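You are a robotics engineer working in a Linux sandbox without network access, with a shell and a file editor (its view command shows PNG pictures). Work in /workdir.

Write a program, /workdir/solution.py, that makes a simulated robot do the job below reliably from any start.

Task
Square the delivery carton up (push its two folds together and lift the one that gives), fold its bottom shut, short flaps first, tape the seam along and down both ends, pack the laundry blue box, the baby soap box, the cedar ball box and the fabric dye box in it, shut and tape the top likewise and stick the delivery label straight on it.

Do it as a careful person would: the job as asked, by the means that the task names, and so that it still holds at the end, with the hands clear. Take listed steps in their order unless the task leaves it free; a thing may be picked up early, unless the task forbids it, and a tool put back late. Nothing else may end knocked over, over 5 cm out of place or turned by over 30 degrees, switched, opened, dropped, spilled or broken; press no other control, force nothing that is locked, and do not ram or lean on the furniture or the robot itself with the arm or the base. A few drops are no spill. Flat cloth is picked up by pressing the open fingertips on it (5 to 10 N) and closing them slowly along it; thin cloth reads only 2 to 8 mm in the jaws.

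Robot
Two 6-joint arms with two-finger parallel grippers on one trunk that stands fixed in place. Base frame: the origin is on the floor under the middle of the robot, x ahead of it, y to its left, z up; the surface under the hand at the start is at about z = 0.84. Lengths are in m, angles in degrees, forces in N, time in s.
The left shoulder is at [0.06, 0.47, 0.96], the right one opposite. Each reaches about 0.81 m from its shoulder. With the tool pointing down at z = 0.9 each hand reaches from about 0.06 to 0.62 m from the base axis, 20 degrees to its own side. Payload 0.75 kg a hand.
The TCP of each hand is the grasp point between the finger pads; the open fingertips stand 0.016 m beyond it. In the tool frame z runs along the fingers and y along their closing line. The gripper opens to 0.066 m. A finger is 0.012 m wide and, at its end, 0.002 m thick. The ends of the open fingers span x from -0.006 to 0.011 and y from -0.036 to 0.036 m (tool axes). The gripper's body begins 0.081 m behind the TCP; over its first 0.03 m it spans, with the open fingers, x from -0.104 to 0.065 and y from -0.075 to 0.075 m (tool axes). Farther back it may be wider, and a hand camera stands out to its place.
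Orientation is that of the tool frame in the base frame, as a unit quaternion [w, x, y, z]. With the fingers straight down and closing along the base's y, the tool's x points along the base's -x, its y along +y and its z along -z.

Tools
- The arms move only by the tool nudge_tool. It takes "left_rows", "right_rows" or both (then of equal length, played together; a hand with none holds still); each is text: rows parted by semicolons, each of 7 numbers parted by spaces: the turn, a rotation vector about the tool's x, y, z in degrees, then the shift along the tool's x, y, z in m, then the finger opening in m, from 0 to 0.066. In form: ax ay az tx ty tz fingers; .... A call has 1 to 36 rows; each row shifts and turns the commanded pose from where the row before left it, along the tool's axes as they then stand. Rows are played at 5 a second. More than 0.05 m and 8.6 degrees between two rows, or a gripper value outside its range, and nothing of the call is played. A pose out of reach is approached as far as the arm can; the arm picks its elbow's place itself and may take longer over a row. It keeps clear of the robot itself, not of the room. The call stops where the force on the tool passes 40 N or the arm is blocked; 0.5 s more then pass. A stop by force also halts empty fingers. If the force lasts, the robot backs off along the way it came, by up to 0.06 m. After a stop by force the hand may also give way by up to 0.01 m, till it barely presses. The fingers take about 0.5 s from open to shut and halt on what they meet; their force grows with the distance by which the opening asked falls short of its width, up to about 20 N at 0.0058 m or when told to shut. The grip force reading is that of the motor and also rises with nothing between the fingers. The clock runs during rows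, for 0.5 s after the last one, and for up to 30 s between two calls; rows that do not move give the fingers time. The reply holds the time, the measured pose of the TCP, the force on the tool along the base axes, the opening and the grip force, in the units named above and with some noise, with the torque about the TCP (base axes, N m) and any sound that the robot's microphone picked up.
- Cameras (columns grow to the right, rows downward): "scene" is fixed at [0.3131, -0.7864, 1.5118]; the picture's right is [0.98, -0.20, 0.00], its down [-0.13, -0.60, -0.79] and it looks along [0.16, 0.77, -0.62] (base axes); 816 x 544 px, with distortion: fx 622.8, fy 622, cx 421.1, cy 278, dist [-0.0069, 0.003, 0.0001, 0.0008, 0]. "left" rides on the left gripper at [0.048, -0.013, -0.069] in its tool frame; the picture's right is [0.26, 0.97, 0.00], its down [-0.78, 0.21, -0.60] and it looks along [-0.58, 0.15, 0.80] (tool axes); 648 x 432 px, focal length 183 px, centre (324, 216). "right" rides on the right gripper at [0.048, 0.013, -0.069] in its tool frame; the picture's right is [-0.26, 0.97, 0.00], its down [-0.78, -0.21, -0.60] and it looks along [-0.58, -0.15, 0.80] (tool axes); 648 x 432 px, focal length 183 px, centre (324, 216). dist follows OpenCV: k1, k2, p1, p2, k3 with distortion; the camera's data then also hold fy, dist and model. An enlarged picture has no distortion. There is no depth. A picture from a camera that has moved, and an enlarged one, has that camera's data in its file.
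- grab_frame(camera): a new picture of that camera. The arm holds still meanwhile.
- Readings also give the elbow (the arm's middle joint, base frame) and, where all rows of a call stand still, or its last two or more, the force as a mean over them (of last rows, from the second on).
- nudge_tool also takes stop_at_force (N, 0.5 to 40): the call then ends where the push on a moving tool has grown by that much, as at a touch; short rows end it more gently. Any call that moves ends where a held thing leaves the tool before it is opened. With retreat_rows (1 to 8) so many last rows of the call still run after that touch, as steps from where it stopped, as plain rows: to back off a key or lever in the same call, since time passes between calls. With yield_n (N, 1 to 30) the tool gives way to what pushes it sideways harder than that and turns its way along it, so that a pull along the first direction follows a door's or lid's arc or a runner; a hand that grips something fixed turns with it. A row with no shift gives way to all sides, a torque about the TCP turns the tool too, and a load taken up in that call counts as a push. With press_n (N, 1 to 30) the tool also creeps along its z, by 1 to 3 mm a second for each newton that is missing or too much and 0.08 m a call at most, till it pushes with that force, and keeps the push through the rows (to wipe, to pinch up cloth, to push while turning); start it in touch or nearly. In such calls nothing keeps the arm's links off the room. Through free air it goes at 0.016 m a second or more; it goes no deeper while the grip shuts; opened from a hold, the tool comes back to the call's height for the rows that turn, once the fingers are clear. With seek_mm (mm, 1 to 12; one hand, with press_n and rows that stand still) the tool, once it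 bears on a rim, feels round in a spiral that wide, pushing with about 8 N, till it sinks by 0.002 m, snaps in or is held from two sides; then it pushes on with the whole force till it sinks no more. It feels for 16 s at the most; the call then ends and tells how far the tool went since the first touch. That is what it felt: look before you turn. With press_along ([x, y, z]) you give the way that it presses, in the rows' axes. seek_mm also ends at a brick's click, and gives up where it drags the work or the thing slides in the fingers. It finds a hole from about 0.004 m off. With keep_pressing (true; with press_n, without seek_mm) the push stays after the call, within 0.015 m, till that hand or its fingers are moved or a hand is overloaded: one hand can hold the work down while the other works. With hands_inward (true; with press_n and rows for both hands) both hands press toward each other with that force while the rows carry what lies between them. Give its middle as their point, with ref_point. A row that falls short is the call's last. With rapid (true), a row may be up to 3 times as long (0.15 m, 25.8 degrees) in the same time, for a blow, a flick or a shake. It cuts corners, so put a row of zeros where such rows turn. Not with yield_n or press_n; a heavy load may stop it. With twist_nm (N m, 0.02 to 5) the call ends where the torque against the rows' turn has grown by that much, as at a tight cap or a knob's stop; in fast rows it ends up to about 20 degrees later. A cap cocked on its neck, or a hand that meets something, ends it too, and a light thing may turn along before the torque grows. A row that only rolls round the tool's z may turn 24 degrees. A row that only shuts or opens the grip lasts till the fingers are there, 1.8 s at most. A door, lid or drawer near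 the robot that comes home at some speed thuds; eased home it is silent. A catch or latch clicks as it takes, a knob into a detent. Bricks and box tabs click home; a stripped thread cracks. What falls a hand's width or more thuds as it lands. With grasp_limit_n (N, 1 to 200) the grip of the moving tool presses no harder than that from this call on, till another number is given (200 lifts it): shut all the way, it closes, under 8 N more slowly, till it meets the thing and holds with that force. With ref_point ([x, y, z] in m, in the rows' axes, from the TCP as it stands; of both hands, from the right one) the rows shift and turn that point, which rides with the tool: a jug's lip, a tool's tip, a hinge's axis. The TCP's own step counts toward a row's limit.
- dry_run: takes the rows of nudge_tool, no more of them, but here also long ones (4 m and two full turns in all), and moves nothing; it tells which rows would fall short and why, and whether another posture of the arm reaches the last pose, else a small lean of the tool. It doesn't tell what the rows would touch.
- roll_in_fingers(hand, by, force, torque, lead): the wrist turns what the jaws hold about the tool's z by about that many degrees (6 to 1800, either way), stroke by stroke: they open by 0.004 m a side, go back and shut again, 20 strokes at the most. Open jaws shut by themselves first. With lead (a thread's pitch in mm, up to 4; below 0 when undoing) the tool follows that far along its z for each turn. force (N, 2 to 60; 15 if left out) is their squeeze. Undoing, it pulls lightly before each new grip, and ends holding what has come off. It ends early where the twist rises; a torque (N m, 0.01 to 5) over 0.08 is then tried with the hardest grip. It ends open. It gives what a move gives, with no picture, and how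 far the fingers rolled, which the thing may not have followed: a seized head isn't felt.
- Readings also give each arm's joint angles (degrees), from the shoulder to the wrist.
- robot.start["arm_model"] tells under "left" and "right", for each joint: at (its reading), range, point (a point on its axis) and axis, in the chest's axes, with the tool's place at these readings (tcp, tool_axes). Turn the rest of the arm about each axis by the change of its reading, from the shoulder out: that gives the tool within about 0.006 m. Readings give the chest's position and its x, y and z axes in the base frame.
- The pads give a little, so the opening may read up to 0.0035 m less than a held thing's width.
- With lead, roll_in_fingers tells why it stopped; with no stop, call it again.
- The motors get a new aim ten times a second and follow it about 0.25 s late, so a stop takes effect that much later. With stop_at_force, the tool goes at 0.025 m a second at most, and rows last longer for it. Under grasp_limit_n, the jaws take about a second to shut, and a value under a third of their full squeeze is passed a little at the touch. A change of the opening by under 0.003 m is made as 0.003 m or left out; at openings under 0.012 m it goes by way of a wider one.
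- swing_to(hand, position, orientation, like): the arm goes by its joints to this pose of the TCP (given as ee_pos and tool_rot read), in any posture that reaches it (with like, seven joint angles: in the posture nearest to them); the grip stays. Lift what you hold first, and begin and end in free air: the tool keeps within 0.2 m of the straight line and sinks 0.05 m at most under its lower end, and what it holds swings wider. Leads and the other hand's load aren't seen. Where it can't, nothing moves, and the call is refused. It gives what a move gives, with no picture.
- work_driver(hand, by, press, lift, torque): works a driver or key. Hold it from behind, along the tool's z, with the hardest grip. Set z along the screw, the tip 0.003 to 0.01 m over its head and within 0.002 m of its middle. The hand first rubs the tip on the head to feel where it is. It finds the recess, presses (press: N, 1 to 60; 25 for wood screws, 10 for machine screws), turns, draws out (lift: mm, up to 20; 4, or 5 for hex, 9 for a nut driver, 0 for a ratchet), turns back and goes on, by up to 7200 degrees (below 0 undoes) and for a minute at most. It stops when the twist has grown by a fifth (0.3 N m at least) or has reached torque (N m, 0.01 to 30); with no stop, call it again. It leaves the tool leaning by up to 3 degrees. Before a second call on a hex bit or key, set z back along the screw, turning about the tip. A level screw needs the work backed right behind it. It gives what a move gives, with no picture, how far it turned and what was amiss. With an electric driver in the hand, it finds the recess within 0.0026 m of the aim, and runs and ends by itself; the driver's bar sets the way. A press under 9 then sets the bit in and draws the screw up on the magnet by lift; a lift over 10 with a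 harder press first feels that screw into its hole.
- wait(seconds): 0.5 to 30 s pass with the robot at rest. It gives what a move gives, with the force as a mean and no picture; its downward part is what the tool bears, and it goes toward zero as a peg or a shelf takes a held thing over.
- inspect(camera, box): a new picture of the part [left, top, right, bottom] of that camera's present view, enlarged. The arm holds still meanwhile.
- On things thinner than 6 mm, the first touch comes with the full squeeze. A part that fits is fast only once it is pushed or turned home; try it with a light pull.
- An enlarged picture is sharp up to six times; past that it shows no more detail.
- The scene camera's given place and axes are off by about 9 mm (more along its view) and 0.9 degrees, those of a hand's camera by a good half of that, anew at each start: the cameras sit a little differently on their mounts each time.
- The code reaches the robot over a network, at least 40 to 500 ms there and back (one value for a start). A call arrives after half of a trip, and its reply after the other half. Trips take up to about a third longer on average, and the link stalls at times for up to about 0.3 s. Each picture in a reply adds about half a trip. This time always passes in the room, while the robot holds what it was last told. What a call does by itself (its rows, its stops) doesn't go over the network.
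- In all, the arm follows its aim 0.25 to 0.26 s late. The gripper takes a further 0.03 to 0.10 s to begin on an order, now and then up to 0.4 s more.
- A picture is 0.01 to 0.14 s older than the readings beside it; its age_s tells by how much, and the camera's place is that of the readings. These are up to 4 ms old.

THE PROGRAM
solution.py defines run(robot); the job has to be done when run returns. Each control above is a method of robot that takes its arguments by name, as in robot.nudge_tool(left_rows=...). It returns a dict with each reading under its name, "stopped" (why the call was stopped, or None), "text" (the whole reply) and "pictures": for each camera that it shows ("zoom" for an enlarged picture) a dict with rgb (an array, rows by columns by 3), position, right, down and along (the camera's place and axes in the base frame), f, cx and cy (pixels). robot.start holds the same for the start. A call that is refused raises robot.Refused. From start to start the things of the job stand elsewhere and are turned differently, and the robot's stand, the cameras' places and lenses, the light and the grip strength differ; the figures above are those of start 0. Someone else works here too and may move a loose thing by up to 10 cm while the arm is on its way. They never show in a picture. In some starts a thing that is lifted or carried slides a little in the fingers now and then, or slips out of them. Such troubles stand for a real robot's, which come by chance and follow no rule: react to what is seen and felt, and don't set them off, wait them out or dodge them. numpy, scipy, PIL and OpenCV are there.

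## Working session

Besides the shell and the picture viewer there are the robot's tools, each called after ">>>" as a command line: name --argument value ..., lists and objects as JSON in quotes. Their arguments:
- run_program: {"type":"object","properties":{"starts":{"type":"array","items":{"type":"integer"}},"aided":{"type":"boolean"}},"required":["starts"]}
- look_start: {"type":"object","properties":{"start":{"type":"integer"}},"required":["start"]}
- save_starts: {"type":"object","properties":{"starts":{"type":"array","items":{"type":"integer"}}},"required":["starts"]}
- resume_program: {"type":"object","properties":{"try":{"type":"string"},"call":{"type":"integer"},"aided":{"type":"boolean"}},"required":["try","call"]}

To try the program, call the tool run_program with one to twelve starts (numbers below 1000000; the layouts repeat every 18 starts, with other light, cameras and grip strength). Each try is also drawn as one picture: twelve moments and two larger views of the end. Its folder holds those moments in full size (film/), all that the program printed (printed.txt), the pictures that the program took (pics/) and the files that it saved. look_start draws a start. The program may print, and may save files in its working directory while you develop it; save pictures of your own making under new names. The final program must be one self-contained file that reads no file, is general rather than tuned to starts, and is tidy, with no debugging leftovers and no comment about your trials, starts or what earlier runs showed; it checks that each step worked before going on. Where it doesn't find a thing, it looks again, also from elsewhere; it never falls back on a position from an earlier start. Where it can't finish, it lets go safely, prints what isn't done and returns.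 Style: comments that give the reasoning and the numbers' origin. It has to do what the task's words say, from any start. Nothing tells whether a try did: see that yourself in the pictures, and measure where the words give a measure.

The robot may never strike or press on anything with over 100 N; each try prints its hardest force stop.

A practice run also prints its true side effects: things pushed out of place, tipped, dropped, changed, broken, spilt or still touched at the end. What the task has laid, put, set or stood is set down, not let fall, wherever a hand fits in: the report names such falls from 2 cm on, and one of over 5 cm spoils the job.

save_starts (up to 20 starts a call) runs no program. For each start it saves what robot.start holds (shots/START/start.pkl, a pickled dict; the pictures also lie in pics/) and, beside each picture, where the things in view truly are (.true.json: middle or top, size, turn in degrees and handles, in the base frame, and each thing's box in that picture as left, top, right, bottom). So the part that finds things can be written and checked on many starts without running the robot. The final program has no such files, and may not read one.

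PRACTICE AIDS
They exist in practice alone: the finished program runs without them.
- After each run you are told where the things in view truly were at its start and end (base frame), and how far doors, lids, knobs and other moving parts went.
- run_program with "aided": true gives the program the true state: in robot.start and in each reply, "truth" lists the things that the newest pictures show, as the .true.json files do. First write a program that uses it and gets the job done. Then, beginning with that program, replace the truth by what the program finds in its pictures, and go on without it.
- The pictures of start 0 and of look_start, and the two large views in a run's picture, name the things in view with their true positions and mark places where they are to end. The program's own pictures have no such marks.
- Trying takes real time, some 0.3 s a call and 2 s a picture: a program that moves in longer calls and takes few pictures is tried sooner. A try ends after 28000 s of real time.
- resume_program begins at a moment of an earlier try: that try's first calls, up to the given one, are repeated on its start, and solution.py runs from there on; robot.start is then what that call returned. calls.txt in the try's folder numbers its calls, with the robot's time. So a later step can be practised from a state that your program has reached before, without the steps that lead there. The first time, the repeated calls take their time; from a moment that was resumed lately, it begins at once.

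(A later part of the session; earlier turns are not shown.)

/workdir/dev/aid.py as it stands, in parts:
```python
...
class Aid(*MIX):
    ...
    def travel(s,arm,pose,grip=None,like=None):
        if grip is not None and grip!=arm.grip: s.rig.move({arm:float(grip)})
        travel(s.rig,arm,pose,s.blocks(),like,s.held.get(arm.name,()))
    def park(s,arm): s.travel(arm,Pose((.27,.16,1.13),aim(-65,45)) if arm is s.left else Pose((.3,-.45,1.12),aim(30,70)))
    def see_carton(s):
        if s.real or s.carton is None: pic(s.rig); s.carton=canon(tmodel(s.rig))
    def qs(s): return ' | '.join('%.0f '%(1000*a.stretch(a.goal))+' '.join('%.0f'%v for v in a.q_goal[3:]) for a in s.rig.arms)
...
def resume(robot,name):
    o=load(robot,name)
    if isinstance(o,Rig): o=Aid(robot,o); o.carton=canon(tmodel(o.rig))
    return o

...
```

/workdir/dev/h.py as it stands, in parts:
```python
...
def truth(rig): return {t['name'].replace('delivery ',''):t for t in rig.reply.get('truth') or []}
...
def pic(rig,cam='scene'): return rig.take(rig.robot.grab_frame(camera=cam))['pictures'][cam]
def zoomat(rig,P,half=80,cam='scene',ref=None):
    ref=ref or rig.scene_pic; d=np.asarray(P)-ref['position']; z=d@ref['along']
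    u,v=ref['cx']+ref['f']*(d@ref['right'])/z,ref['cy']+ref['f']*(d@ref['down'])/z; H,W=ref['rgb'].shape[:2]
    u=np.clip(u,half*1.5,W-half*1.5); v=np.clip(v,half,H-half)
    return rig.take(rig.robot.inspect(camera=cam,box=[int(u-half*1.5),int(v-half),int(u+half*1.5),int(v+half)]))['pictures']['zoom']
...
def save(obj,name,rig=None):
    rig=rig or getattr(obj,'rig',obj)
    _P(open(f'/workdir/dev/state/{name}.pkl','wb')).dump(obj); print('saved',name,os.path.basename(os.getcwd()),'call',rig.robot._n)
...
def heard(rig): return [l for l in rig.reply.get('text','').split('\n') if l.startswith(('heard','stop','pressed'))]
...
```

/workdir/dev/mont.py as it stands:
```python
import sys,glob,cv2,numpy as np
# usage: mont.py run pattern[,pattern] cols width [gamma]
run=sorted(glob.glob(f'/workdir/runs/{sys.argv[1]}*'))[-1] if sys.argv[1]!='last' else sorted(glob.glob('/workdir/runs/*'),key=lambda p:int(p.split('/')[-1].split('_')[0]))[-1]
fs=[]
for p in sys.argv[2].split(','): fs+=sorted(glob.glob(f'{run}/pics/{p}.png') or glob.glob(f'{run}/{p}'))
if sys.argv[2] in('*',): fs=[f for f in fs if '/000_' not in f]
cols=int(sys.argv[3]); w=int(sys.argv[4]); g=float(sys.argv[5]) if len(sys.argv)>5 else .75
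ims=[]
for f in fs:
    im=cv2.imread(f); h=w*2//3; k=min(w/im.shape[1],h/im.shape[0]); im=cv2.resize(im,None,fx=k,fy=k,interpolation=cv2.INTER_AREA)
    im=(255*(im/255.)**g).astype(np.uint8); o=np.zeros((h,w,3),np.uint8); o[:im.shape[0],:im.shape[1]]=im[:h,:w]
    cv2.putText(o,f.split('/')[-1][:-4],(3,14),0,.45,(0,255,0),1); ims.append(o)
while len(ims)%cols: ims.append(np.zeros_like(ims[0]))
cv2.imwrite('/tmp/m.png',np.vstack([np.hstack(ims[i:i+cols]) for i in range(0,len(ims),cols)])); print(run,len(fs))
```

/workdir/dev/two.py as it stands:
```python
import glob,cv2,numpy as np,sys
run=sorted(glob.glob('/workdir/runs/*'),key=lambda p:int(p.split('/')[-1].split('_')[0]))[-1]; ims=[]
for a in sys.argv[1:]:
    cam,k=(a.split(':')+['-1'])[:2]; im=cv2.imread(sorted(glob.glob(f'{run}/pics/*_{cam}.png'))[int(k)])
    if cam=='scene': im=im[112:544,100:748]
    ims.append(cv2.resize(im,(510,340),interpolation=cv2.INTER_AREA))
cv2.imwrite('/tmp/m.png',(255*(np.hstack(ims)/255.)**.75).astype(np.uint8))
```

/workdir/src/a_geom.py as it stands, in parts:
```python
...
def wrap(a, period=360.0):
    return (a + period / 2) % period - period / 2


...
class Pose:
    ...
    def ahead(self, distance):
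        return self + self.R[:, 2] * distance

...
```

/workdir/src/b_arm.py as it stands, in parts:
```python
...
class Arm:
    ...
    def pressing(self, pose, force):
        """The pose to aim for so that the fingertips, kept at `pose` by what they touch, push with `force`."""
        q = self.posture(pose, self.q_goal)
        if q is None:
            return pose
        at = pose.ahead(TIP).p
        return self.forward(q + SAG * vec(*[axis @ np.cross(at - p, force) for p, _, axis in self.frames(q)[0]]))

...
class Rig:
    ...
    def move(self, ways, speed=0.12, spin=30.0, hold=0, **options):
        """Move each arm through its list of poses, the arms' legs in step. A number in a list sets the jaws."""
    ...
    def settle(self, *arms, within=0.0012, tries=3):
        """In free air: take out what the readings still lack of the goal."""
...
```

>>> resume_program --try "083_start0" --call 456 --aided true

```text
start 0: the program ran to its end; ended at 830 s after 17 calls; force stops 0; side effects: pc label is still touched; picture: runs/084_start0/film.png
truly, at the start (base frame, m): laundry blue box middle [0.439, 0.193, 0.869], turned -89.0 degrees; delivery carton inside top [0.4, -0.115, 0.918], turned -90.0 degrees; baby soap box middle [0.442, 0.083, 0.868], turned -89.0 degrees; cedar ball box middle [0.354, 0.191, 0.87], turned -89.0 degrees; fabric dye box middle [0.357, 0.081, 0.867], turned -89.0 degrees; delivery label middle [0.566, 0.141, 0.926], turned -89.0 degrees; delivery carton left bottom flap middle [0.36, -0.08, 0.848], turned to 0.0 degrees (shut 90.0, open 0.0); goods board middle [0.486, 0.139, 0.845], turned -89.0 degrees; delivery carton front bottom flap middle [0.356, -0.115, 0.842], turned to 0.0 degrees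 (shut 90.0, open 0.0); delivery carton left wall middle [0.445, -0.08, 0.848], turned to 2.0 degrees (shut 90.0, open 0.0); delivery carton back bottom flap middle [0.356, -0.265, 0.851], turned to 0.0 degrees (shut 90.0, open 0.0); label feeder middle [0.592, 0.142, 0.888], turned -89.0 degrees; delivery carton right bottom flap middle [0.36, -0.3, 0.844], turned to -0.0 degrees (shut 90.0, open 0.0); delivery carton back wall middle [0.445, -0.265, 0.851], turned to 178.0 degrees (shut 90.0, open 0.0); delivery carton left top flap middle [0.53, -0.08, 0.848], turned to 0.0 degrees (shut 90.0, open 0.0); delivery carton front top flap middle [0.534, -0.115, 0.842], turned to 0.0 degrees (shut 90.0, open 0.0)
truly, at the end (base frame, m): delivery carton middle [0.3, -0.18, 0.892], turned 124.0 degrees; delivery label middle [0.408, 0.14, 1.004], turned -89.0 degrees; red tape gun middle [0.323, -0.512, 0.88], turned 7.0 degrees; goods board middle [0.486, 0.139, 0.845], turned -89.0 degrees; delivery carton right top flap middle [0.322, -0.072, 0.939], turned to 89.9 degrees (shut 90.0, open 0.0); delivery carton right wall middle [0.299, -0.042, 0.892], turned to 87.6 degrees (shut 90.0, open 0.0); tape gun board middle [0.463, -0.473, 0.845], turned -86.0 degrees; delivery carton back top flap middle [0.392, -0.11, 0.943], turned to 90.2 degrees (shut 90.0, open 0.0); delivery carton back wall middle [0.424, -0.089, 0.892], turned to 92.4 degrees (shut 90.0, open 0.0); label feeder middle [0.592, 0.142, 0.888], turned -88.0 degrees; delivery carton right bottom flap middle [0.322, -0.072, 0.845], turned to 89.7 degrees (shut 90.0, open 0.0); delivery carton front top flap middle [0.332, -0.158, 0.943], turned to 90.2 degrees (shut 90.0, open 0.0); delivery carton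 left top flap middle [0.402, -0.196, 0.939], turned to 89.9 degrees (shut 90.0, open 0.0); delivery carton left wall middle [0.425, -0.227, 0.892], turned to 87.6 degrees (shut 90.0, open 0.0)
truly, parts that move: delivery carton left bottom flap turns from 90 (shut) to 0 (open) degrees: 0 at the start, 0 to 0 on the way, 0 at the end; delivery carton front bottom flap turns from 90 (shut) to 0 (open) degrees: 0 at the start, 0 to 0 on the way, 0 at the end; delivery carton left wall turns from 90 (shut) to 0 (open) degrees: 2 at the start, 2 to 87.6 on the way, 87.6 at the end; delivery carton back bottom flap turns from 90 (shut) to 0 (open) degrees: 0 at the start, 0 to 0 on the way, 0 at the end; delivery carton right bottom flap turns from 90 (shut) to 0 (open) degrees: -0 at the start, -0 to 89.7 on the way, 89.7 at the end; delivery carton back wall turns from 90 (shut) to 0 (open) degrees: 178 at the start, 92.4 to 178 on the way, 92.4 at the end; delivery carton left top flap turns from 90 (shut) to 0 (open) degrees: 0 at the start, 0 to 89.9 on the way, 89.9 at the end; delivery carton front top flap turns from 90 (shut) to 0 (open) degrees: 0 at the start, 0 to 90.2 on the way, 90.2 at the end
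[array([-53.,  30., 104., 105.,  54., -44.]), array([-53.,  30., 104., -75., -54., 136.])]
before ([0.566, 0.142, 0.926], -89.0, 0, [0.076, 0.114, 0.0], [0.925, 0.927]) tip [0.5   0.14  0.925] op 0.02 ['label', 'label feeder']
shut ([0.566, 0.141, 0.928], -88.0, 0, [0.076, 0.114, 0.0], [0.926, 0.929]) tip [0.523 0.141 0.927] op 0.0025 ['label', 'label feeder']
up ([0.554, 0.141, 0.939], -89.0, 12, [0.076, 0.114, 0.0], [0.926, 0.952]) tip [0.512 0.141 0.946] op 0.0003 ['label', 'label feeder']
up2 ([0.489, 0.141, 0.955], -89.0, 31, [0.076, 0.114, 0.0], [0.928, 0.982]) tip [0.452 0.141 0.976] op 0.0003 ['label', 'label feeder']
up3 ([0.408, 0.14, 1.004], -89.0, 30, [0.076, 0.114, 0.0], [0.977, 1.031]) tip [0.372 0.141 1.024] op 0.0003 ['label', 'label feeder']
saved lheld 084_start0 call 18
```

```bash
cd /workdir; tail -1 runs/084_start0/calls.txt; python3 dev/two.py left:1 zoom:-1 left:-1
```

```text
473 829.6 s grab_frame
```

View /tmp/m.png

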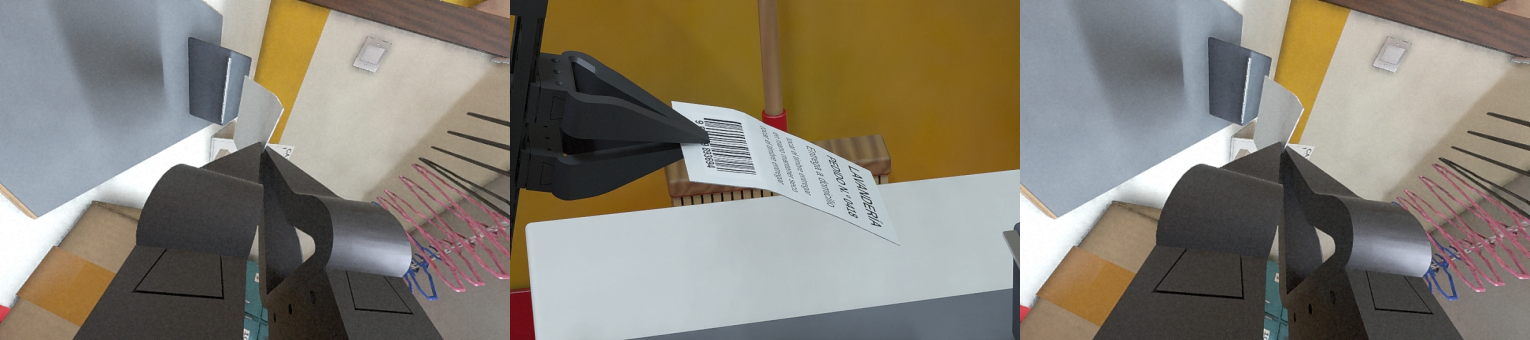

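```bash
cd /workdir; cat > src/q_label.py <<'E'
from p_pack import *
# ---------------------------------------------------------------- the label

LABEL = vec(0.114, 0.076, 0)
PINCH = 0.012  # how far onto the label the fingertips go


class Labelling:
    def take_label(self):
        """Pinch the end that stands out over the feeder. The hand dips so that its rail clears the board."""
        rig, left, label = self.rig, self.left, self.label
        at = tip(label((PINCH - LABEL[0] / 2, 0, 0)), label.R @ aim(0, 18, 90))
        self.travel(left, at + label.R @ vec(-0.035, 0, 0.012), 0.022, like=vec(-50, 30, 100, -75, -54, 136))
        rig.move({left: at + label.R @ vec(-0.022, 0, 0)})
        rig.settle(left)
        rig.move({left: [at, 0.0]}, speed=0.04, hold=2)
        rig.move({left: [at + label.R @ vec(*step) for step in ((-0.01, 0, 0.02), (-0.07, 0, 0.06), (-0.13, 0, 0.1))]},
                 speed=0.05)
        self.label = None
        self.held['left'] = aim(0, 18, 90).T @ vec(0.085, 0, -0.05) + vec((-0.04, 0, TIP), (0.04, 0, TIP))

    def stick_label(self):
        """The label goes lengthwise on the near long flap, as the instruction sheet shows it.

        Its free end hangs 50 mm down, 85 mm ahead of the fingers. That end is set down first and the hand sinks
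        backward; the right fingers wipe after it, and keep it in place while the left ones slide off the glue."""
        carton, rig, left, right = self.carton, self.rig, self.left, self.right
        y = 0.036

        def holding(x, height):
            return tip(carton.pose((x, y, LID + height)), aim(carton.seam - 180, 22, 90))

        def wiping(x, force, height=0.0):
            return right.pressing(tip(carton.pose((x, y, LID + height)), aim(carton.seam, 55)), -force * Z)

        self.travel(left, holding(0.028, 0.085))
        rig.move({left: holding(0.028, 0.062)})
        rig.settle(left)
        self.tl('over')
        rig.move({left: [holding(0.028, 0.048), holding(0.038, 0.028), holding(0.043, 0.011)]}, speed=0.03)
        self.tl('laid')
        self.travel(right, wiping(-0.048, 0, 0.04), 0.044)
        rig.settle(right)
        rig.move({right: [wiping(-0.048, 0, 0.004), wiping(-0.048, 6), wiping(0, 6)]}, speed=0.03)
        self.tl('wiped')
        rig.move({left: [0.008, holding(0.07, 0.011), holding(0.13, 0.04)]}, speed=0.03)
        self.held['left'] = ()
        self.tl('off')
        rig.move({right: [wiping(0.054, 6), wiping(0.054, 0, 0.02)]}, speed=0.03)
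        self.tl('wiped')
        rig.move({right: [(wiping(-0.05, 0, 0.015), 0.006), wiping(-0.05, 6), wiping(0.054, 6), wiping(0.054, 0, 0.04)]}, speed=0.04)
        self.tl('wiped')
E
cat >> dev/aid.py <<'E'
def _tl(j,tag):
    if not j.real: return print(tag,j.qs())
    t=truth(j.rig).get('label') ; Ci=j.carton.pose.inv(); mm=lambda p:((Ci(p)-LID*Z)*1000).round()
    if not t: pic(j.rig); t=truth(j.rig).get('label')
    print(tag,t and (mm(t['centre']),'yaw %.0f'%wrap(t['yaw']-90-j.carton.seam,180),t['tilt'],t['foot_top_z']),'tips',*[mm(a.pose.ahead(TIP).p) for a in j.rig.arms],*heard(j.rig))
    if getattr(j,'zoom',0): zoomat(j.rig,j.carton.pose((0,.03,LID+.01)),50)
Aid.tl=_tl
E
cat > solution.py <<'E'
import sys; sys.path.insert(0,'/workdir/dev')
from aid import *
def run(robot):
    j=resume(robot,'lheld'); g=j.rig; L,R=g.arms; j.zoom=1
    j.see_carton(); print(j.carton.pose.p,j.carton.seam)
    j.stick_label(); j.park(L); j.park(R); j.tl('end'); save(j,'labelled')
E
python3 dev/dry.py -v
```

```text
[ 0.362 -0.134  0.892] 124.18970622418021
over 476 91 15 -8 | 269 0 66 -25
laid 451 122 18 -40 | 269 0 66 -25
wiped 451 122 18 -40 | 433 37 73 -105
off 377 123 23 -43 | 433 37 73 -105
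wiped 377 123 23 -43 | 443 37 71 -97
wiped 377 123 23 -43 | 452 36 74 -95
end 391 -14 49 19 | 392 11 86 -34
dry ok
```

>>> resume_program --try "084_start0" --call 473 --aided true

```text
start 0: the program ran to its end; ended at 870 s after 20 calls; force stops 0; side effects: none; picture: runs/085_start0/film.png
truly, at the start (base frame, m): laundry blue box middle [0.439, 0.193, 0.869], turned -89.0 degrees; delivery carton inside top [0.4, -0.115, 0.918], turned -90.0 degrees; baby soap box middle [0.442, 0.083, 0.868], turned -89.0 degrees; cedar ball box middle [0.354, 0.191, 0.87], turned -89.0 degrees; fabric dye box middle [0.357, 0.081, 0.867], turned -89.0 degrees; delivery label middle [0.566, 0.141, 0.926], turned -89.0 degrees; delivery carton left bottom flap middle [0.36, -0.08, 0.848], turned to 0.0 degrees (shut 90.0, open 0.0); goods board middle [0.486, 0.139, 0.845], turned -89.0 degrees; delivery carton front bottom flap middle [0.356, -0.115, 0.842], turned to 0.0 degrees (shut 90.0, open 0.0); delivery carton left wall middle [0.445, -0.08, 0.848], turned to 2.0 degrees (shut 90.0, open 0.0); delivery carton back bottom flap middle [0.356, -0.265, 0.851], turned to 0.0 degrees (shut 90.0, open 0.0); label feeder middle [0.592, 0.142, 0.888], turned -89.0 degrees; delivery carton right bottom flap middle [0.36, -0.3, 0.844], turned to -0.0 degrees (shut 90.0, open 0.0); delivery carton back wall middle [0.445, -0.265, 0.851], turned to 178.0 degrees (shut 90.0, open 0.0); delivery carton left top flap middle [0.53, -0.08, 0.848], turned to 0.0 degrees (shut 90.0, open 0.0); delivery carton front top flap middle [0.534, -0.115, 0.842], turned to 0.0 degrees (shut 90.0, open 0.0)
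truly, at the end (base frame, m): delivery carton middle [0.258, -0.137, 0.892], turned 112.0 degrees; delivery label middle [0.288, -0.118, 0.945], turned -157.0 degrees; red tape gun middle [0.323, -0.512, 0.88], turned 7.0 degrees; delivery carton right wall middle [0.286, -0.002, 0.892], turned to 87.6 degrees (shut 90.0, open 0.0); tape gun board middle [0.463, -0.473, 0.845], turned -86.0 degrees; delivery carton back top flap middle [0.362, -0.088, 0.943], turned to 90.1 degrees (shut 90.0, open 0.0); delivery carton left top flap middle [0.354, -0.174, 0.939], turned to 89.8 degrees (shut 90.0, open 0.0); delivery carton left wall middle [0.37, -0.209, 0.892], turned to 87.6 degrees (shut 90.0, open 0.0); delivery carton front top flap middle [0.293, -0.123, 0.943], turned to 90.2 degrees (shut 90.0, open 0.0); delivery carton right bottom flap middle [0.302, -0.036, 0.845], turned to 89.7 degrees (shut 90.0, open 0.0); delivery carton back wall middle [0.398, -0.074, 0.892], turned to 92.4 degrees (shut 90.0, open 0.0); goods board middle [0.486, 0.142, 0.845], turned -89.0 degrees; label feeder middle [0.592, 0.143, 0.888], turned -89.0 degrees
truly, parts that move: delivery carton left bottom flap turns from 90 (shut) to 0 (open) degrees: 0 at the start, 0 to 0 on the way, 0 at the end; delivery carton front bottom flap turns from 90 (shut) to 0 (open) degrees: 0 at the start, 0 to 0 on the way, 0 at the end; delivery carton left wall turns from 90 (shut) to 0 (open) degrees: 2 at the start, 2 to 87.6 on the way, 87.6 at the end; delivery carton back bottom flap turns from 90 (shut) to 0 (open) degrees: 0 at the start, 0 to 0 on the way, 0 at the end; delivery carton right bottom flap turns from 90 (shut) to 0 (open) degrees: -0 at the start, -0 to 89.7 on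 the way, 89.7 at the end; delivery carton back wall turns from 90 (shut) to 0 (open) degrees: 178 at the start, 92.4 to 178 on the way, 92.4 at the end; delivery carton left top flap turns from 90 (shut) to 0 (open) degrees: 0 at the start, 0 to 89.9 on the way, 89.8 at the end; delivery carton front top flap turns from 90 (shut) to 0 (open) degrees: 0 at the start, 0 to 90.2 on the way, 90.2 at the end
[ 0.362 -0.134  0.892] 124.10851265903601
over (array([-3., 40., 33.]), 'yaw 1', 40, [0.945, 1.01]) tips [29. 36. 62.] [-273.  316.  -19.]
laid (array([ 3., 41.,  9.]), 'yaw 1', 1, [0.945, 0.961]) tips [44. 37. 14.] [-273.  316.  -19.]
wiped (array([ 4., 42.,  8.]), 'yaw 1', 0, [0.945, 0.96]) tips [45. 37. 12.] [-8. 35.  8.]
off (array([ 5., 41.,  1.]), 'yaw 1', 0, [0.945, 0.945]) tips [130.  35.  40.] [-4. 36.  8.]
wiped (array([37., 45.,  1.]), 'yaw -5', 0, [0.945, 0.945]) tips [131.  35.  40.] [56. 36. 18.]
wiped (array([55., 52.,  1.]), 'yaw -11', 0, [0.945, 0.945]) tips [132.  35.  41.] [55. 36. 39.]
end (array([55., 52.,  1.]), 'yaw -11', 0, [0.945, 0.945]) tips [283. -87. 175.] [-228.  222.  160.]
saved labelled 085_start0 call 21
```

```bash
cd /workdir; python3 dev/mont.py last '*zoom*' 4 380 0.75
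```

```text
/workdir/runs/085_start0 7
```

View /tmp/m.png

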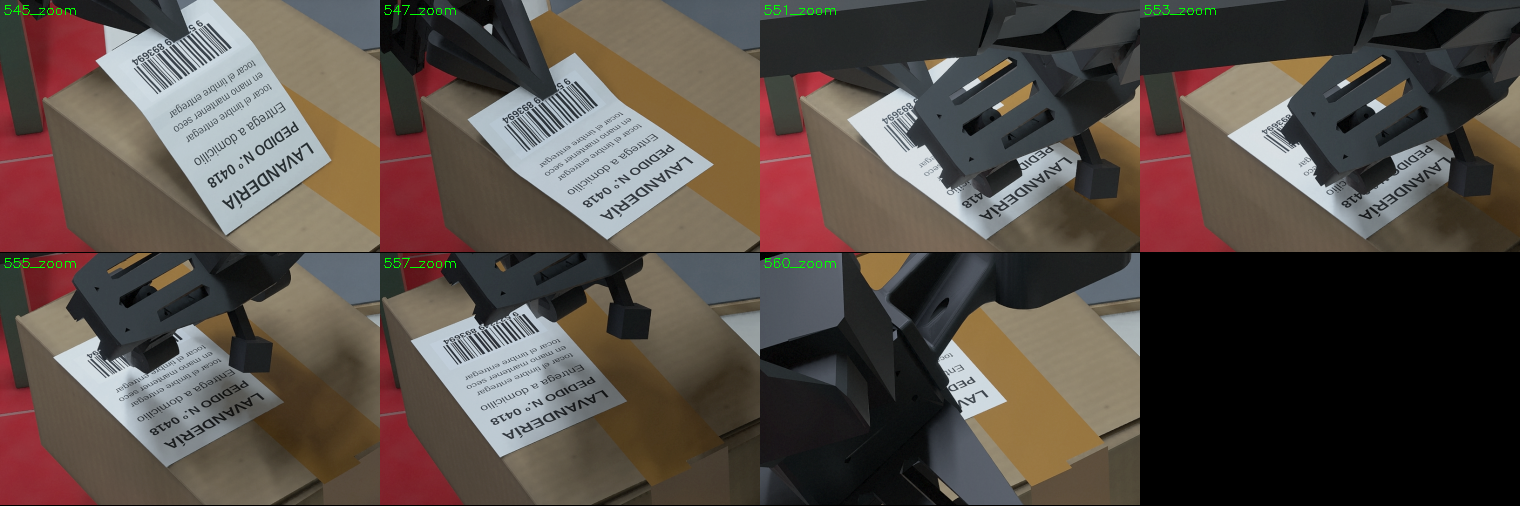

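```bash
cd /workdir
for r in 015 030 037 056; do echo "=== $r"; cat runs/${r}_start0/solution.py; done; cat runs/056_start0/printed.txt | cut -c1-200 | head -30
```

```text
=== 015
import sys; sys.path.insert(0,'/workdir/dev')
from h import *
def run(robot):
    g=load(robot,'sq105'); L,R=g.arms
    def at(a,RR,r=.143): return tip((.41,-.225-r*cosd(a),.8415+r*sind(a)),RR)
    def RRa(a): return aim(90,np.interp(a,[45,90,130],[68,40,40]))
    def go(a0,a1):
        g.move({R:[at(a,RRa(a)) for a in np.linspace(a0,a1,2+int(abs(a1-a0)/4))]},speed=.08); show(g,str(a1),R); tcarton(g)
    go(105,55); go(55,40); go(40,25)
    go(25,120); go(120,135); pic(g)
    go(135,95); go(95,80); go(80,65); go(65,50)
    pic(g); 
    g.take(robot.wait(seconds=20)); tcarton(g)
=== 030
import sys; sys.path.insert(0,'/workdir/dev')
from h import *
def run(robot):
    g=rig0(robot); L,R=g.arms; g.scene_pic=loadpic('/workdir/start0/pics/000_scene.png')
    g.move({L:L.goal+vec(-.04,0,.08),R:R.goal+vec(0,-.03,.05)}); pic(g); tshow(g)
    c=tmodel(g); C=c.pose
    travel(g,L,Pose((.3,.2,1.1),aim(-40,45)),room(c))
    m=list(c.walls())[2][0]
    RR=axes(C.R[:,2],C.R[:,1])
    G=tip(C(m+Z*(-.0505+.009)),RR)
    travel(g,R,G.ahead(-.11),room(c)); g.settle(R); print(R.q)
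    g.move({R:(G,.04)}); g.settle(R); show(g,'at',R); pic(g,'right'); tshow(g)
    g.move({R:0.0},hold=2); show(g,'shut',R); tshow(g); pic(g); save(g,'pinch')
    s0=c.shear
    def at(s,dy,dz=0): return G+vec(0,dy-.15*(cosd(s)-cosd(s0)),.15*(sind(s)-sind(s0))+dz)
    g.move({R:at(s0,0,.015)},speed=.05); tshow(g,'up')
    g.move({R:at(s0,-.09,.015)}); tshow(g,'right')
    g.move({R:at(s0,-.09)},speed=.05); tshow(g,'down')
    for s1,s2 in ((s0,110),(110,130),(130,146),(146,120),(120,90)):
        g.move({R:[at(s,-.09,-.004) for s in np.linspace(s1,s2,8)]},speed=.08); show(g,str(s2),R); tshow(g)
    pic(g); save(g,'bent')
=== 037
import sys; sys.path.insert(0,'/workdir/dev')
from h import *
def run(robot):
    g=load(robot,'bent'); L,R=g.arms
    G=R.goal+.004*Z
    def at(s,dz=-.003): return G+vec(0,-.15*cosd(s),.15*(sind(s)-1)+dz)
    def sh(): return '%.1f'%tmodel(g).shear
    def test(tag):
        o=[]
        g.move({R:at(90,.02)},speed=.08); o.append(sh())
        for t in (2,10): g.take(robot.wait(seconds=t)); o.append(sh())
        print(tag,o); g.move({R:at(90)},speed=.06)
    def bend(s,t):
        g.move({R:[at(x) for x in np.linspace(90,s,8)]},speed=.08); m=sh()
        if t: g.take(robot.wait(seconds=t))
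        g.move({R:[at(x) for x in np.linspace(s,90,8)]},speed=.08); test(f'bent {m} for {t}')
    test('first')
    for s,t in ((132,0),(132,20),(132,0),(70,0),(50,0),(110,0),(120,0),(132,0)): bend(s,t)
=== 056
import sys; sys.path.insert(0,'/workdir/dev')
from h import *
def run(robot):
    g=load(robot,'bent'); L,R=g.arms; real=bool(robot.start)
    c=tmodel(g); hold=R.pose.inv()*c.pose; C0=c.pose
    R.load=(.1,hold.p)
    g.move({R:(C0+vec(-.02,.03,.06))*hold.inv()})
    D=rot_z(-60)@np.diag([1.,-1,-1])
    q1=R.posture(Pose((.38,-.18,1.0),D)*hold.inv(),R.q)
    way=[R.forward(q) for q in np.linspace(R.q_goal,q1,14)]
    way=[p+Z*max(0,.87-Carton(p*hold,90).blocks()[...,2].min()) for p in way]
    g.move({R:way},speed=.15); pic(g)
    if real: hold=R.pose.inv()*tpose(g)
    C2=Pose((.38,-.18,.9665),D)
    g.move({R:[(C2+.02*Z)*hold.inv(),(C2-.001*Z)*hold.inv()]},speed=.06)
    R.load=None
    g.move({R:.03},hold=2)
    g.move({R:R.goal.ahead(-.10)}); pic(g)
    def see(tag):
        return cshow(g,tag) if real else canon(Carton(C2,90))
    c=see('stood'); save(g,'stood120'); s=heading(c.pose.R[:,0])
    def at(a,ang):
        RR=aim(s-180,np.interp(ang,[0,90],[36,48])) if a is L else aim(s,np.interp(ang,[0,90],[15,48]))
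        return tip(flap_point(c,3 if a is L else 1,1,ang,np.interp(ang,[0,30,90],[.06,.06,.045])),RR)
    for a in (R,L): travel(g,a,at(a,-20)+.03*Z,room(c))
    g.move({a:(at(a,-20),.066) for a in g.arms}); print(L.q.round(),R.q.round())
    def go(a0,a1,**k): g.move({a:[at(a,x) for x in np.linspace(a0,a1,2+abs(a1-a0)//6)] for a in g.arms},speed=.08,**k)
    go(-20,100); see('fold'); print(L.q.round(),R.q.round()); g.take(robot.wait(seconds=8)); go(100,20); pic(g); c=see('back')
    g.move({a:a.goal.ahead(-.05)+.05*Z for a in g.arms})
    travel(g,L,Pose((.25,.15,1.12),aim(-60,45)),room(c))
    for i,e in ((1,-1),(3,1)):
        P=tip(c.pose((e*(END-.004),-.01,HINGE[1]-.022)),aim(s-90,83))
        travel(g,R,P+.10*Z,room(c)); g.settle(R)
        g.move({R:[P,.026]},speed=.06,hold=1); g.take(robot.wait(seconds=15)); see('astride'); print(R.q.round(),R.opening)
        g.move({R:[.066,P+.11*Z]},speed=.08); pic(g); c=see('up')
    save(g,'shorts120')
    def at(a,ang):
        r=np.interp(ang,[0,30,90],[.06,.06,.045]); dz=-Z*np.interp(ang,[30,90],[0,.012 if a is L else .006])
        if a is L: return tip(flap_point(c,0,1,ang,r,-.05),aim(s-188,38))+dz
        return tip(flap_point(c,2,1,ang,r,.025),aim(s-90,np.interp(ang,[0,90],[40,55])))+dz
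    g.move({L:0.0})
    for a in (R,L): travel(g,a,at(a,-28)+.03*Z,room(c))
    g.move({a:at(a,-28) for a in g.arms}); print(L.q.round(),R.q.round()); a0=-28
    for a1 in (10,25,45,90):
        go(a0,a1); a0=a1; see(f'long {a1}'); print('    ',[((a.pose.p-a.goal.p)*1000).round() for a in g.arms])
    pic(g); g.take(robot.wait(seconds=10)); go(90,20); pic(g); see('released'); save(g,'longs120')
stood n=8 C=[ 0.382 -0.181  0.966] s=119.7 tilt=0 sh=91 up=[ 0 -0  1 -0.] dn=[ 0  1 -1 -0.]
saved stood120 056_start0 call 8
[-66.  12.  86.  10.  28. -12.] [  -1.   29.   73.   66.  115. -113.]
fold n=14 C=[ 0.38  -0.183  0.966] s=121.2 tilt=0 sh=92 up=[  0 109   1  97.] dn=[ 0  1 -1 -0.]
[-65.  33.  58.   5.  46.  -7.] [  14.   17.   84.   40.   91. -109.]
back n=17 C=[ 0.381 -0.183  0.966] s=121.1 tilt=0 sh=92 up=[ 0 66  1 60.] dn=[ 0  1 -1 -0.]
astride n=22 C=[ 0.383 -0.189  0.971] s=121.4 tilt=3 sh=92 up=[  0 138   1  59.] dn=[ 0  1 -1 -0.]
[27. 10. 88.  0. 75. -3.] 0.0263
up n=24 C=[ 0.383 -0.189  0.966] s=121.2 tilt=0 sh=92 up=[ 0 83  1 59.] dn=[ 0  1 -1 -0.]
astride n=27 C=[ 0.38  -0.182  0.972] s=120.9 tilt=3 sh=92 up=[  0  83   1 133.] dn=[ 1  1 -0 -0.]
[56. 17. 77. -4. 79. 26.] 0.026
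up n=29 C=[ 0.381 -0.183  0.966] s=121.4 tilt=0 sh=92 up=[ 0 83  1 85.] dn=[ 1  1 -0 -0.]
saved shorts120 056_start0 call 29
[-51.  34.  51. -19.  46.  24.] [ 67. -32. 129. -40.  47.  56.]
long 10 n=36 C=[ 0.402 -0.181  0.966] s=131.6 tilt=0 sh=92 up=[11 83  9 82.] dn=[ 1  1  0 -0.]
     [array([8., 5., 5.]), array([-0., -0., -1.])]
long 25 n=37 C=[ 0.404 -0.18   0.966] s=131.0 tilt=0 sh=90 up=[18 83 20 82.] dn=[ 2  1  0 -0.]
     [array([16.,  9.,  8.]), array([-2., -0.,  0.])]
long 45 n=38 C=[ 0.41  -0.174  0.966] s=130.7 tilt=0 sh=90 up=[23 83 24 83.] dn=[ 8  1 -4 -0.]
     [array([31., 20., 23.]), array([-7.,  1., 10.])]
long 90 n=39 C=[ 0.4   -0.182  0.966] s=130.6 tilt=0 sh=90 up=[90 90 90 90.] dn=[-1  1  6 -0.]
     [array([ 0., -1., 21.]), array([-0.,  6., 11.])]
released n=43 C=[ 0.404 -0.18   0.966] s=130.5 tilt=0 sh=90 up=[53 88 53 88.] dn=[ 2  1  2 -0.]
saved longs120 056_start0 call 43
```

```bash
cd /workdir; for r in 013 014 022 023; do echo "=== $r"; cat runs/${r}_start0/solution.py; cut -c1-170 runs/${r}_start0/printed.txt | head -14; done; echo; cut -c1-170 runs/030_start0/printed.txt | head -30; head -3 runs/030_start0/calls.txt; ls runs | sed -n 20,32p | tr '\n' ' '
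```

```text
=== 013
import sys; sys.path.insert(0,'/workdir/dev')
from h import *
def run(robot):
    g=rig0(robot); L,R=g.arms
    RL=aim(-5,48,90); RR=aim(90,68)
    a=vec(.312,-.10,.8465); b=vec(.41,-.386,.842)
    print(L.postures(tip(a,RL)))
    g.swing(R,tip(b+.1*Z,RR)); g.swing(L,tip(a+.1*Z,RL))
    g.move({L:(tip(a+.02*Z,RL),0.0),R:(tip(b+.03*Z,RR),0.0)})
    g.move({L:tip(a,RL),R:tip(b,RR)},speed=.04); show(g,'down')
    g.move({L:tip(a+.012*X,RL)},speed=.03); zoomat(g,a,50)
    g.move({L:tip(a+.012*X-.012*Z,RL),R:tip(b+.018*Y,RR)},speed=.03); show(g,'in'); zoomat(g,a,50); pic(g); tcarton(g)
    def at(a): return tip((.41,-.225-.143*cosd(a),.8415+.143*sind(a)),RR)
    for a0,a1 in ((0,15),(15,30),(30,45)):
        g.move({R:[at(a) for a in np.arange(a0,a1+.1,3)]},speed=.06); show(g,str(a1),R); tcarton(g)
    pic(g); save(g,'sq45')
[array([-79.033,  54.36 ,  50.993,  43.926,  68.021,   1.234])]
down n=5 l p=[ 0.3  -0.099 0.86 ] err=[-1.1 0.  1.4] F=[ 0. -4. 4.] op=0.0
down n=5 r p=[ 0.413 -0.389 0.863] err=[3. 3.1 6.1] F=[ 1. 2. 14.] op=0.0
in n=8 l p=[ 0.315 -0.101 0.859] err=[ 1.3 -2. 12.9] F=[ -1. -10. 13.] op=0.0
in n=8 r p=[ 0.414 -0.383 0.86 ] err=[ 4.3 -9.1 2.7] F=[ -2. -12. 12.] op=0.0
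 carton None in ([0.403, -0.117, 0.919], -90.0) bbf=0 btf=0 bw=177 fbf=-0 lbf=-0 lw=3 rbf=-0 rtf=-0
15 n=11 r p=[ 0.413 -0.379 0.893] err=[ 2.5 -9.4 -0.7] F=[ 0. -8. -9.] op=0.0
 carton None in ([0.403, -0.117, 0.919], -90.0) bbf=0 btf=0 bw=164 fbf=0 lbf=-0 lw=16 rbf=-0 rtf=-0
30 n=12 r p=[ 0.414 -0.364 0.927] err=[ 3.9 -9.6 -0.5] F=[ -0. -10. -5.] op=0.0
 carton None in ([0.403, -0.116, 0.919], -90.0) bbf=0 btf=0 bw=150 fbf=0 lbf=-0 lw=30 rbf=-0 rtf=-0
45 n=13 r p=[ 0.414 -0.338 0.962] err=[ 4.3 -6.  4.3] F=[-2. -5. -4.] op=0.0
 carton None in ([0.403, -0.116, 0.918], -90.0) bbf=0 btf=0 bw=133 fbf=-0 lbf=-0 lw=47 rbf=-0 rtf=-0
saved sq45 013_start0 call 14
=== 014
import sys; sys.path.insert(0,'/workdir/dev')
from h import *
def run(robot):
    g=load(robot,'sq45'); L,R=g.arms
    def at(a,RR): return tip((.41,-.225-.143*cosd(a),.8415+.143*sind(a)),RR)
    def RRa(a): return aim(90,np.interp(a,[45,90,130],[68,40,40]))
    for a0,a1 in ((45,60),(60,75),(75,90),(90,105)):
        g.move({R:[at(a,RRa(a)) for a in np.arange(a0,a1+.1,3)]},speed=.06); show(g,str(a1),R); tcarton(g)
    pic(g); save(g,'sq105')
    g.move({R:[at(a,RRa(a)) for a in np.arange(105,60,-3)]},speed=.06); show(g,'back',R); tcarton(g)
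    pic(g); 
    g.take(robot.wait(seconds=10)); tcarton(g)
60 n=2 r p=[ 0.414 -0.31  0.983] err=[ 3.9 -4.9 3.9] F=[ 4. -3. -2.] op=0.0
 carton None in ([0.403, -0.116, 0.918], -90.0) bbf=0 btf=0 bw=119 fbf=-0 lbf=-0 lw=61 rbf=-0 rtf=-0 rw=61
75 n=3 r p=[ 0.411 -0.275 0.991] err=[ 0.9 -2.4 -0.5] F=[ 1. -3. 5.] op=0.0
 carton None in ([0.404, -0.116, 0.919], -90.0) bbf=0 btf=0 bw=104 fbf=-0 ftf=0 lbf=-0 lw=76 rbf=-0 rtf=-0 rw=76
90 n=4 r p=[ 0.412 -0.239 0.995] err=[ 1.9 -1.4 0.4] F=[ 3. -2. 6.] op=0.0
 carton None in ([0.404, -0.116, 0.919], -90.0) bbf=0 btf=0 bw=88 fbf=-0 ftf=0 lbf=-0 lw=92 rbf=-0 rtf=-0 rw=92
105 n=5 r p=[ 0.41 -0.202 0.991] err=[-0.1 -1.5 0.9] F=[-11. -6.  0.] op=0.0
 carton None in ([0.404, -0.116, 0.919], -89.0) bbf=0 btf=0 bw=73 fbf=-0 ftf=0 lbf=-0 lw=107 rbf=-0 rtf=-0 rw=107
saved sq105 014_start0 call 6
back n=7 r p=[ 0.41 -0.299 0.983] err=[ 0.1 -0.1 0.5] F=[ 2. 0. -6.] op=0.0
 carton ([0.448, -0.116, 0.842], -89.0, 0) in ([0.404, -0.116, 0.919], -89.0) bbf=0 btf=0 bw=114 fbf=-0 lbf=-0 lw=66 rbf=-0 rtf=-0 rw=66
 carton None in ([0.404, -0.116, 0.919], -89.0) bbf=0 btf=0 bw=114 fbf=-0 lbf=-0 lw=66 rbf=-0 rtf=-0 rw=66
=== 022
import sys; sys.path.insert(0,'/workdir/dev')
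from h import *
def run(robot):
    g=rig0(robot); L,R=g.arms
    RL=aim(-8,48,90); RR=aim(90,68)
    a=vec(.312,-.05,.8465); b=vec(.41,-.386,.842)
    g.swing(R,tip(b+.1*Z,RR)); g.swing(L,tip(a+.1*Z,RL))
    g.move({L:(tip(a+.02*Z,RL),0.0),R:(tip(b+.03*Z,RR),0.0)})
    g.move({L:tip(a,RL),R:tip(b,RR)},speed=.04)
    g.move({L:tip(a+.012*X,RL)},speed=.03)
    g.move({L:tip(a+.012*X-.012*Z,RL),R:tip(b+.018*Y,RR)},speed=.03); tcarton(g)
    def RRa(a): return aim(90,np.interp(a,[45,90,150],[68,40,45]))
    def at(a,dy=0): return tip((.42,-.225+dy-.143*cosd(a),.8415+.143*sind(a)),RRa(a))
    g.move({R:[at(a) for a in np.arange(0,75.1,5)]},speed=.08); tcarton(g)
    g.move({R:at(75,-.06),L:L.goal-.06*Y},speed=.05); show(g,'shift'); pic(g); tcarton(g)
    g.move({R:[at(a,-.06) for a in np.arange(75,145.1,5)]},speed=.08); show(g,'over'); pic(g); tcarton(g)
    g.move({R:[at(a,-.06) for a in np.arange(145,70,-5)]},speed=.08); tcarton(g)
    g.move({R:R.goal+vec(0,-.03,.08),L:[L.goal+.015*Z,L.goal+vec(-.03,0,.04),L.goal+vec(-.08,.1,.2)]}); pic(g); tcarton(g)
    save(g,'square')
    for k,t in truth(g).items():
        if 'carton' in k: print({x:y for x,y in t.items() if x not in('box','moves','shut_open')})
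 carton None in ([0.404, -0.116, 0.919], -91.0) bbf=0 bw=178 fbf=-0 lbf=0 lw=2 rbf=-0 rtf=-0 rw=2
 carton None in ([0.413, -0.109, 0.919], -86.0) bbf=0 btf=0 bw=106 fbf=-0 lbf=0 ltf=0 lw=74 rbf=-0 rtf=-0 rw=74
shift n=9 l p=[ 0.317 -0.106 0.857] err=[ 3.6 2.8 10.2] F=[-6. 26. 11.] op=0.0
shift n=9 r p=[ 0.421 -0.332 0.991] err=[ 1.1 0.4 -0.9] F=[12. 1. -2.] op=0.0
 carton None in ([0.42, -0.103, 0.919], -81.0) bbf=-0 bw=158 fbf=-0 lbf=0 lw=22 rbf=1 rtf=-0 rw=22
over n=11 l p=[ 0.317 -0.107 0.856] err=[ 3.5 1. 10. ] F=[-4. 18. 7.] op=0.0
over n=11 r p=[ 0.42 -0.178 0.935] err=[ 0.3 1.4 -0.1] F=[-12. -5.  2.] op=0.0
 carton None in ([0.42, -0.103, 0.919], -81.0) bbf=-0 btf=-0 bw=158 fbf=-0 ftf=0 lbf=0 lw=22 rbf=1 rtf=-0 rw=22
 carton None in ([0.42, -0.103, 0.919], -81.0) bbf=-0 bw=158 fbf=-0 lbf=0 lw=22 rbf=1 rtf=-0 rw=22
 carton None in ([0.42, -0.103, 0.919], -81.0) bbf=-0 btf=-0 bw=158 fbf=-0 lbf=0 rbf=1 rtf=-0 rw=22
saved square 022_start0 call 15
{'name': 'delivery carton inside', 'top': [0.42, -0.103, 0.919], 'size': [0.208, 0.138], 'yaw': -81.0}
{'name': 'delivery carton back bottom flap', 'centre': [0.397, -0.247, 0.903], 'handles': [[0.373, -0.287, 0.903]], 'axis': [0.15, -0.99, 0.0], 'pivot': [0.435, -0.241, 0
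{'name': 'delivery carton right bottom flap', 'centre': [0.407, -0.287, 0.871], 'handles': [[0.375, -0.27, 0.862]], 'axis': [-0.14, 0.91, -0.38], 'pivot': [0.445, -0.282,
=== 023
import sys; sys.path.insert(0,'/workdir/dev')
from h import *
def run(robot):
    g=load(robot,'sq45'); L,R=g.arms
    RL=L.goal.R; a=vec(.324,-.10,.8465)
    g.move({L:[tip(a+.004*Z,RL)]},speed=.04); tcarton(g,'let go')
    g.move({L:[tip(a+.006*Z+.028*X,RL),tip(a-.012*Z+.028*X,RL)]},speed=.04); tcarton(g,'deep')
    def RRa(a): return aim(90,np.interp(a,[45,90,150],[68,40,45]))
    def at(a,dy=0): return tip((.42,-.225+dy-.143*cosd(a),.8415+.143*sind(a)),RRa(a))
    g.move({R:at(45,-.004)}); g.move({R:at(45,-.064),L:L.goal-.06*Y},speed=.04); show(g,'shift'); pic(g); tcarton(g); save(g,'sqdeep')
    yc=truth(g)['carton inside']['top'][1]; dy=yc+.115
    cur=45
    for top,dwell in ((60,0),(90,0),(90,20),(110,0),(125,0),(140,0),(150,0)):
        g.move({R:[at(a,dy) for a in np.linspace(cur,top,2+int(abs(top-cur)/5))]},speed=.1); o=[top,dwell,truth(g)['carton right wall']['now']]
        if dwell: g.take(robot.wait(seconds=dwell))
        cur=top
        while cur>12:
            nxt=max(cur-20,10); g.move({R:[at(a,dy) for a in np.linspace(cur,nxt,5)]},speed=.1); cur=nxt
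            th=180-truth(g)['carton back wall']['now']; o.append((cur,round(th,1)))
            if th>cur+9: break
        g.take(robot.wait(seconds=5)); print(o,180-truth(g)['carton back wall']['now'])
    tcarton(g); pic(g)
let go carton ([0.445, -0.099, 0.849], -89.0, 4) in None bbf=0 btf=0 bw=145 fbf=-0 lbf=-0 lw=35 rbf=-0 rtf=-0 rw=35
deep carton ([0.469, -0.091, 0.842], -92.0, 0) in None bbf=0 btf=0 bw=167 fbf=-0 lbf=-0 lw=13 rbf=-0 rtf=-0 rw=13
Traceback (most recent call last):
  File "solution.py", line 10, in run
    g.move({R:at(45,-.004)}); g.move({R:at(45,-.064),L:L.goal-.06*Y},speed=.04); show(g,'shift'); pic(g); tcarton(g); save(g,'sqdeep')
                              ~~~~~~^^^^^^^^^^^^^^^^^^^^^^^^^^^^^^^^^^^^^^^^^^^
  File "/workdir/src/b_arm.py", line 226, in move
    steps = [{arm: self.rows(arm, [paths[arm][min(k, len(paths[arm]) - 1)]]) for arm in ways}
                   ~~~~~~~~~^^^^^^^^^^^^^^^^^^^^^^^^^^^^^^^^^^^^^^^^^^^^^^^^
  File "/workdir/src/b_arm.py", line 191, in rows

 n=3 C=[ 0.45  -0.111  0.919] seam=92 h=[ 1.    0.03 -0.  ] bbf=0 btf=-1 bw=102 fbf=-0 lbf=-0 lw=78 rbf=-0 rtf=-0 rw=78
[  85.87   15.67  127.37  -94.69   86.59 -126.95]
at n=9 r p=[ 0.393 -0.143 0.992] err=[-0.3 -0.1 -0.5] F=[ -5. -10.  4.] op=0.04
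 n=10 C=[ 0.45  -0.111  0.919] seam=92 h=[ 1.    0.03 -0.  ] bbf=0 btf=-1 bw=102 fbf=-0 ftf=0 lbf=-0 ltf=1 lw=78 rbf=-0 rtf=-0 rw=78
shut n=11 r p=[ 0.394 -0.142 0.993] err=[1. 1.1 0.6] F=[ -5. -10.  3.] op=0.0029
 n=11 C=[ 0.45  -0.111  0.919] seam=91 h=[ 1.    0.02 -0.  ] bbf=0 btf=-1 bw=102 fbf=0 ftf=0 lbf=-0 ltf=1 lw=78 rbf=-0 rtf=-0 rw=78
saved pinch 030_start0 call 12
up n=13 C=[ 0.449 -0.113  0.929] seam=91 h=[ 1.    0.02 -0.01] bbf=0 btf=-1 bw=102 fbf=0 ftf=0 lbf=-0 ltf=1 lw=78 rbf=-0 rtf=-0 rw=78
right n=14 ? bbf=0 btf=-1 bw=102 fbf=0 ftf=0 lbf=-0 ltf=1 lw=78 rbf=-0 rtf=-0 rw=78
down n=15 ? bbf=0 btf=-1 bw=102 fbf=0 ftf=0 lbf=-0 ltf=1 lw=78 rbf=-0 rtf=-0 rw=78
110 n=16 r p=[ 0.392 -0.151 0.987] err=[-1.2 -0.2 4.1] F=[-2. -8. 7.] op=0.0029
 n=16 ? bbf=0 btf=-1 bw=70 fbf=0 ftf=0 lbf=-0 ltf=1 lw=110 rbf=-0 rtf=-0 rw=110
130 n=17 r p=[ 0.392 -0.105 0.96 ] err=[-1.6 0.9 3.2] F=[ -3. -10.  6.] op=0.0029
 n=17 ? bbf=0 btf=-1 bw=49 fbf=0 ftf=0 lbf=-0 ltf=1 lw=131 rbf=-0 rtf=-0 rw=131
146 n=18 r p=[ 0.392 -0.073 0.949] err=[-1.6 4.8 23.3] F=[-4. -9. 20.] op=0.0055
 n=18 ? bbf=1 btf=-1 bw=45 fbf=0 ftf=0 lbf=-0 ltf=1 lw=135 rbf=-0 rtf=-0 rw=135
120 n=19 r p=[ 0.393 -0.126 0.975] err=[-0.5 1.2 3.5] F=[ 4. 12. -4.] op=0.0029
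 n=19 ? bbf=1 btf=-1 bw=59 fbf=0 ftf=0 lbf=-0 ltf=1 lw=121 rbf=-0 rtf=-0 rw=121
90 n=20 r p=[ 0.393 -0.199 0.996] err=[-0.2 3.  3.9] F=[ 4. 12. -4.] op=0.0029
 n=20 ? bbf=1 btf=-1 bw=88 fbf=0 ftf=0 lbf=-0 ltf=1 lw=92 rbf=-0 rtf=-0 rw=92
saved bent 030_start0 call 21
1 2.8 s swing_to
2 4.5 s swing_to
3 5.9 s nudge_tool
019_start0 020_start0 021_start0 022_start0 023_start0 024_start0 025_start0 026_start0 027_start0 028_start0 029_start0 030_start0 031_start0 
```

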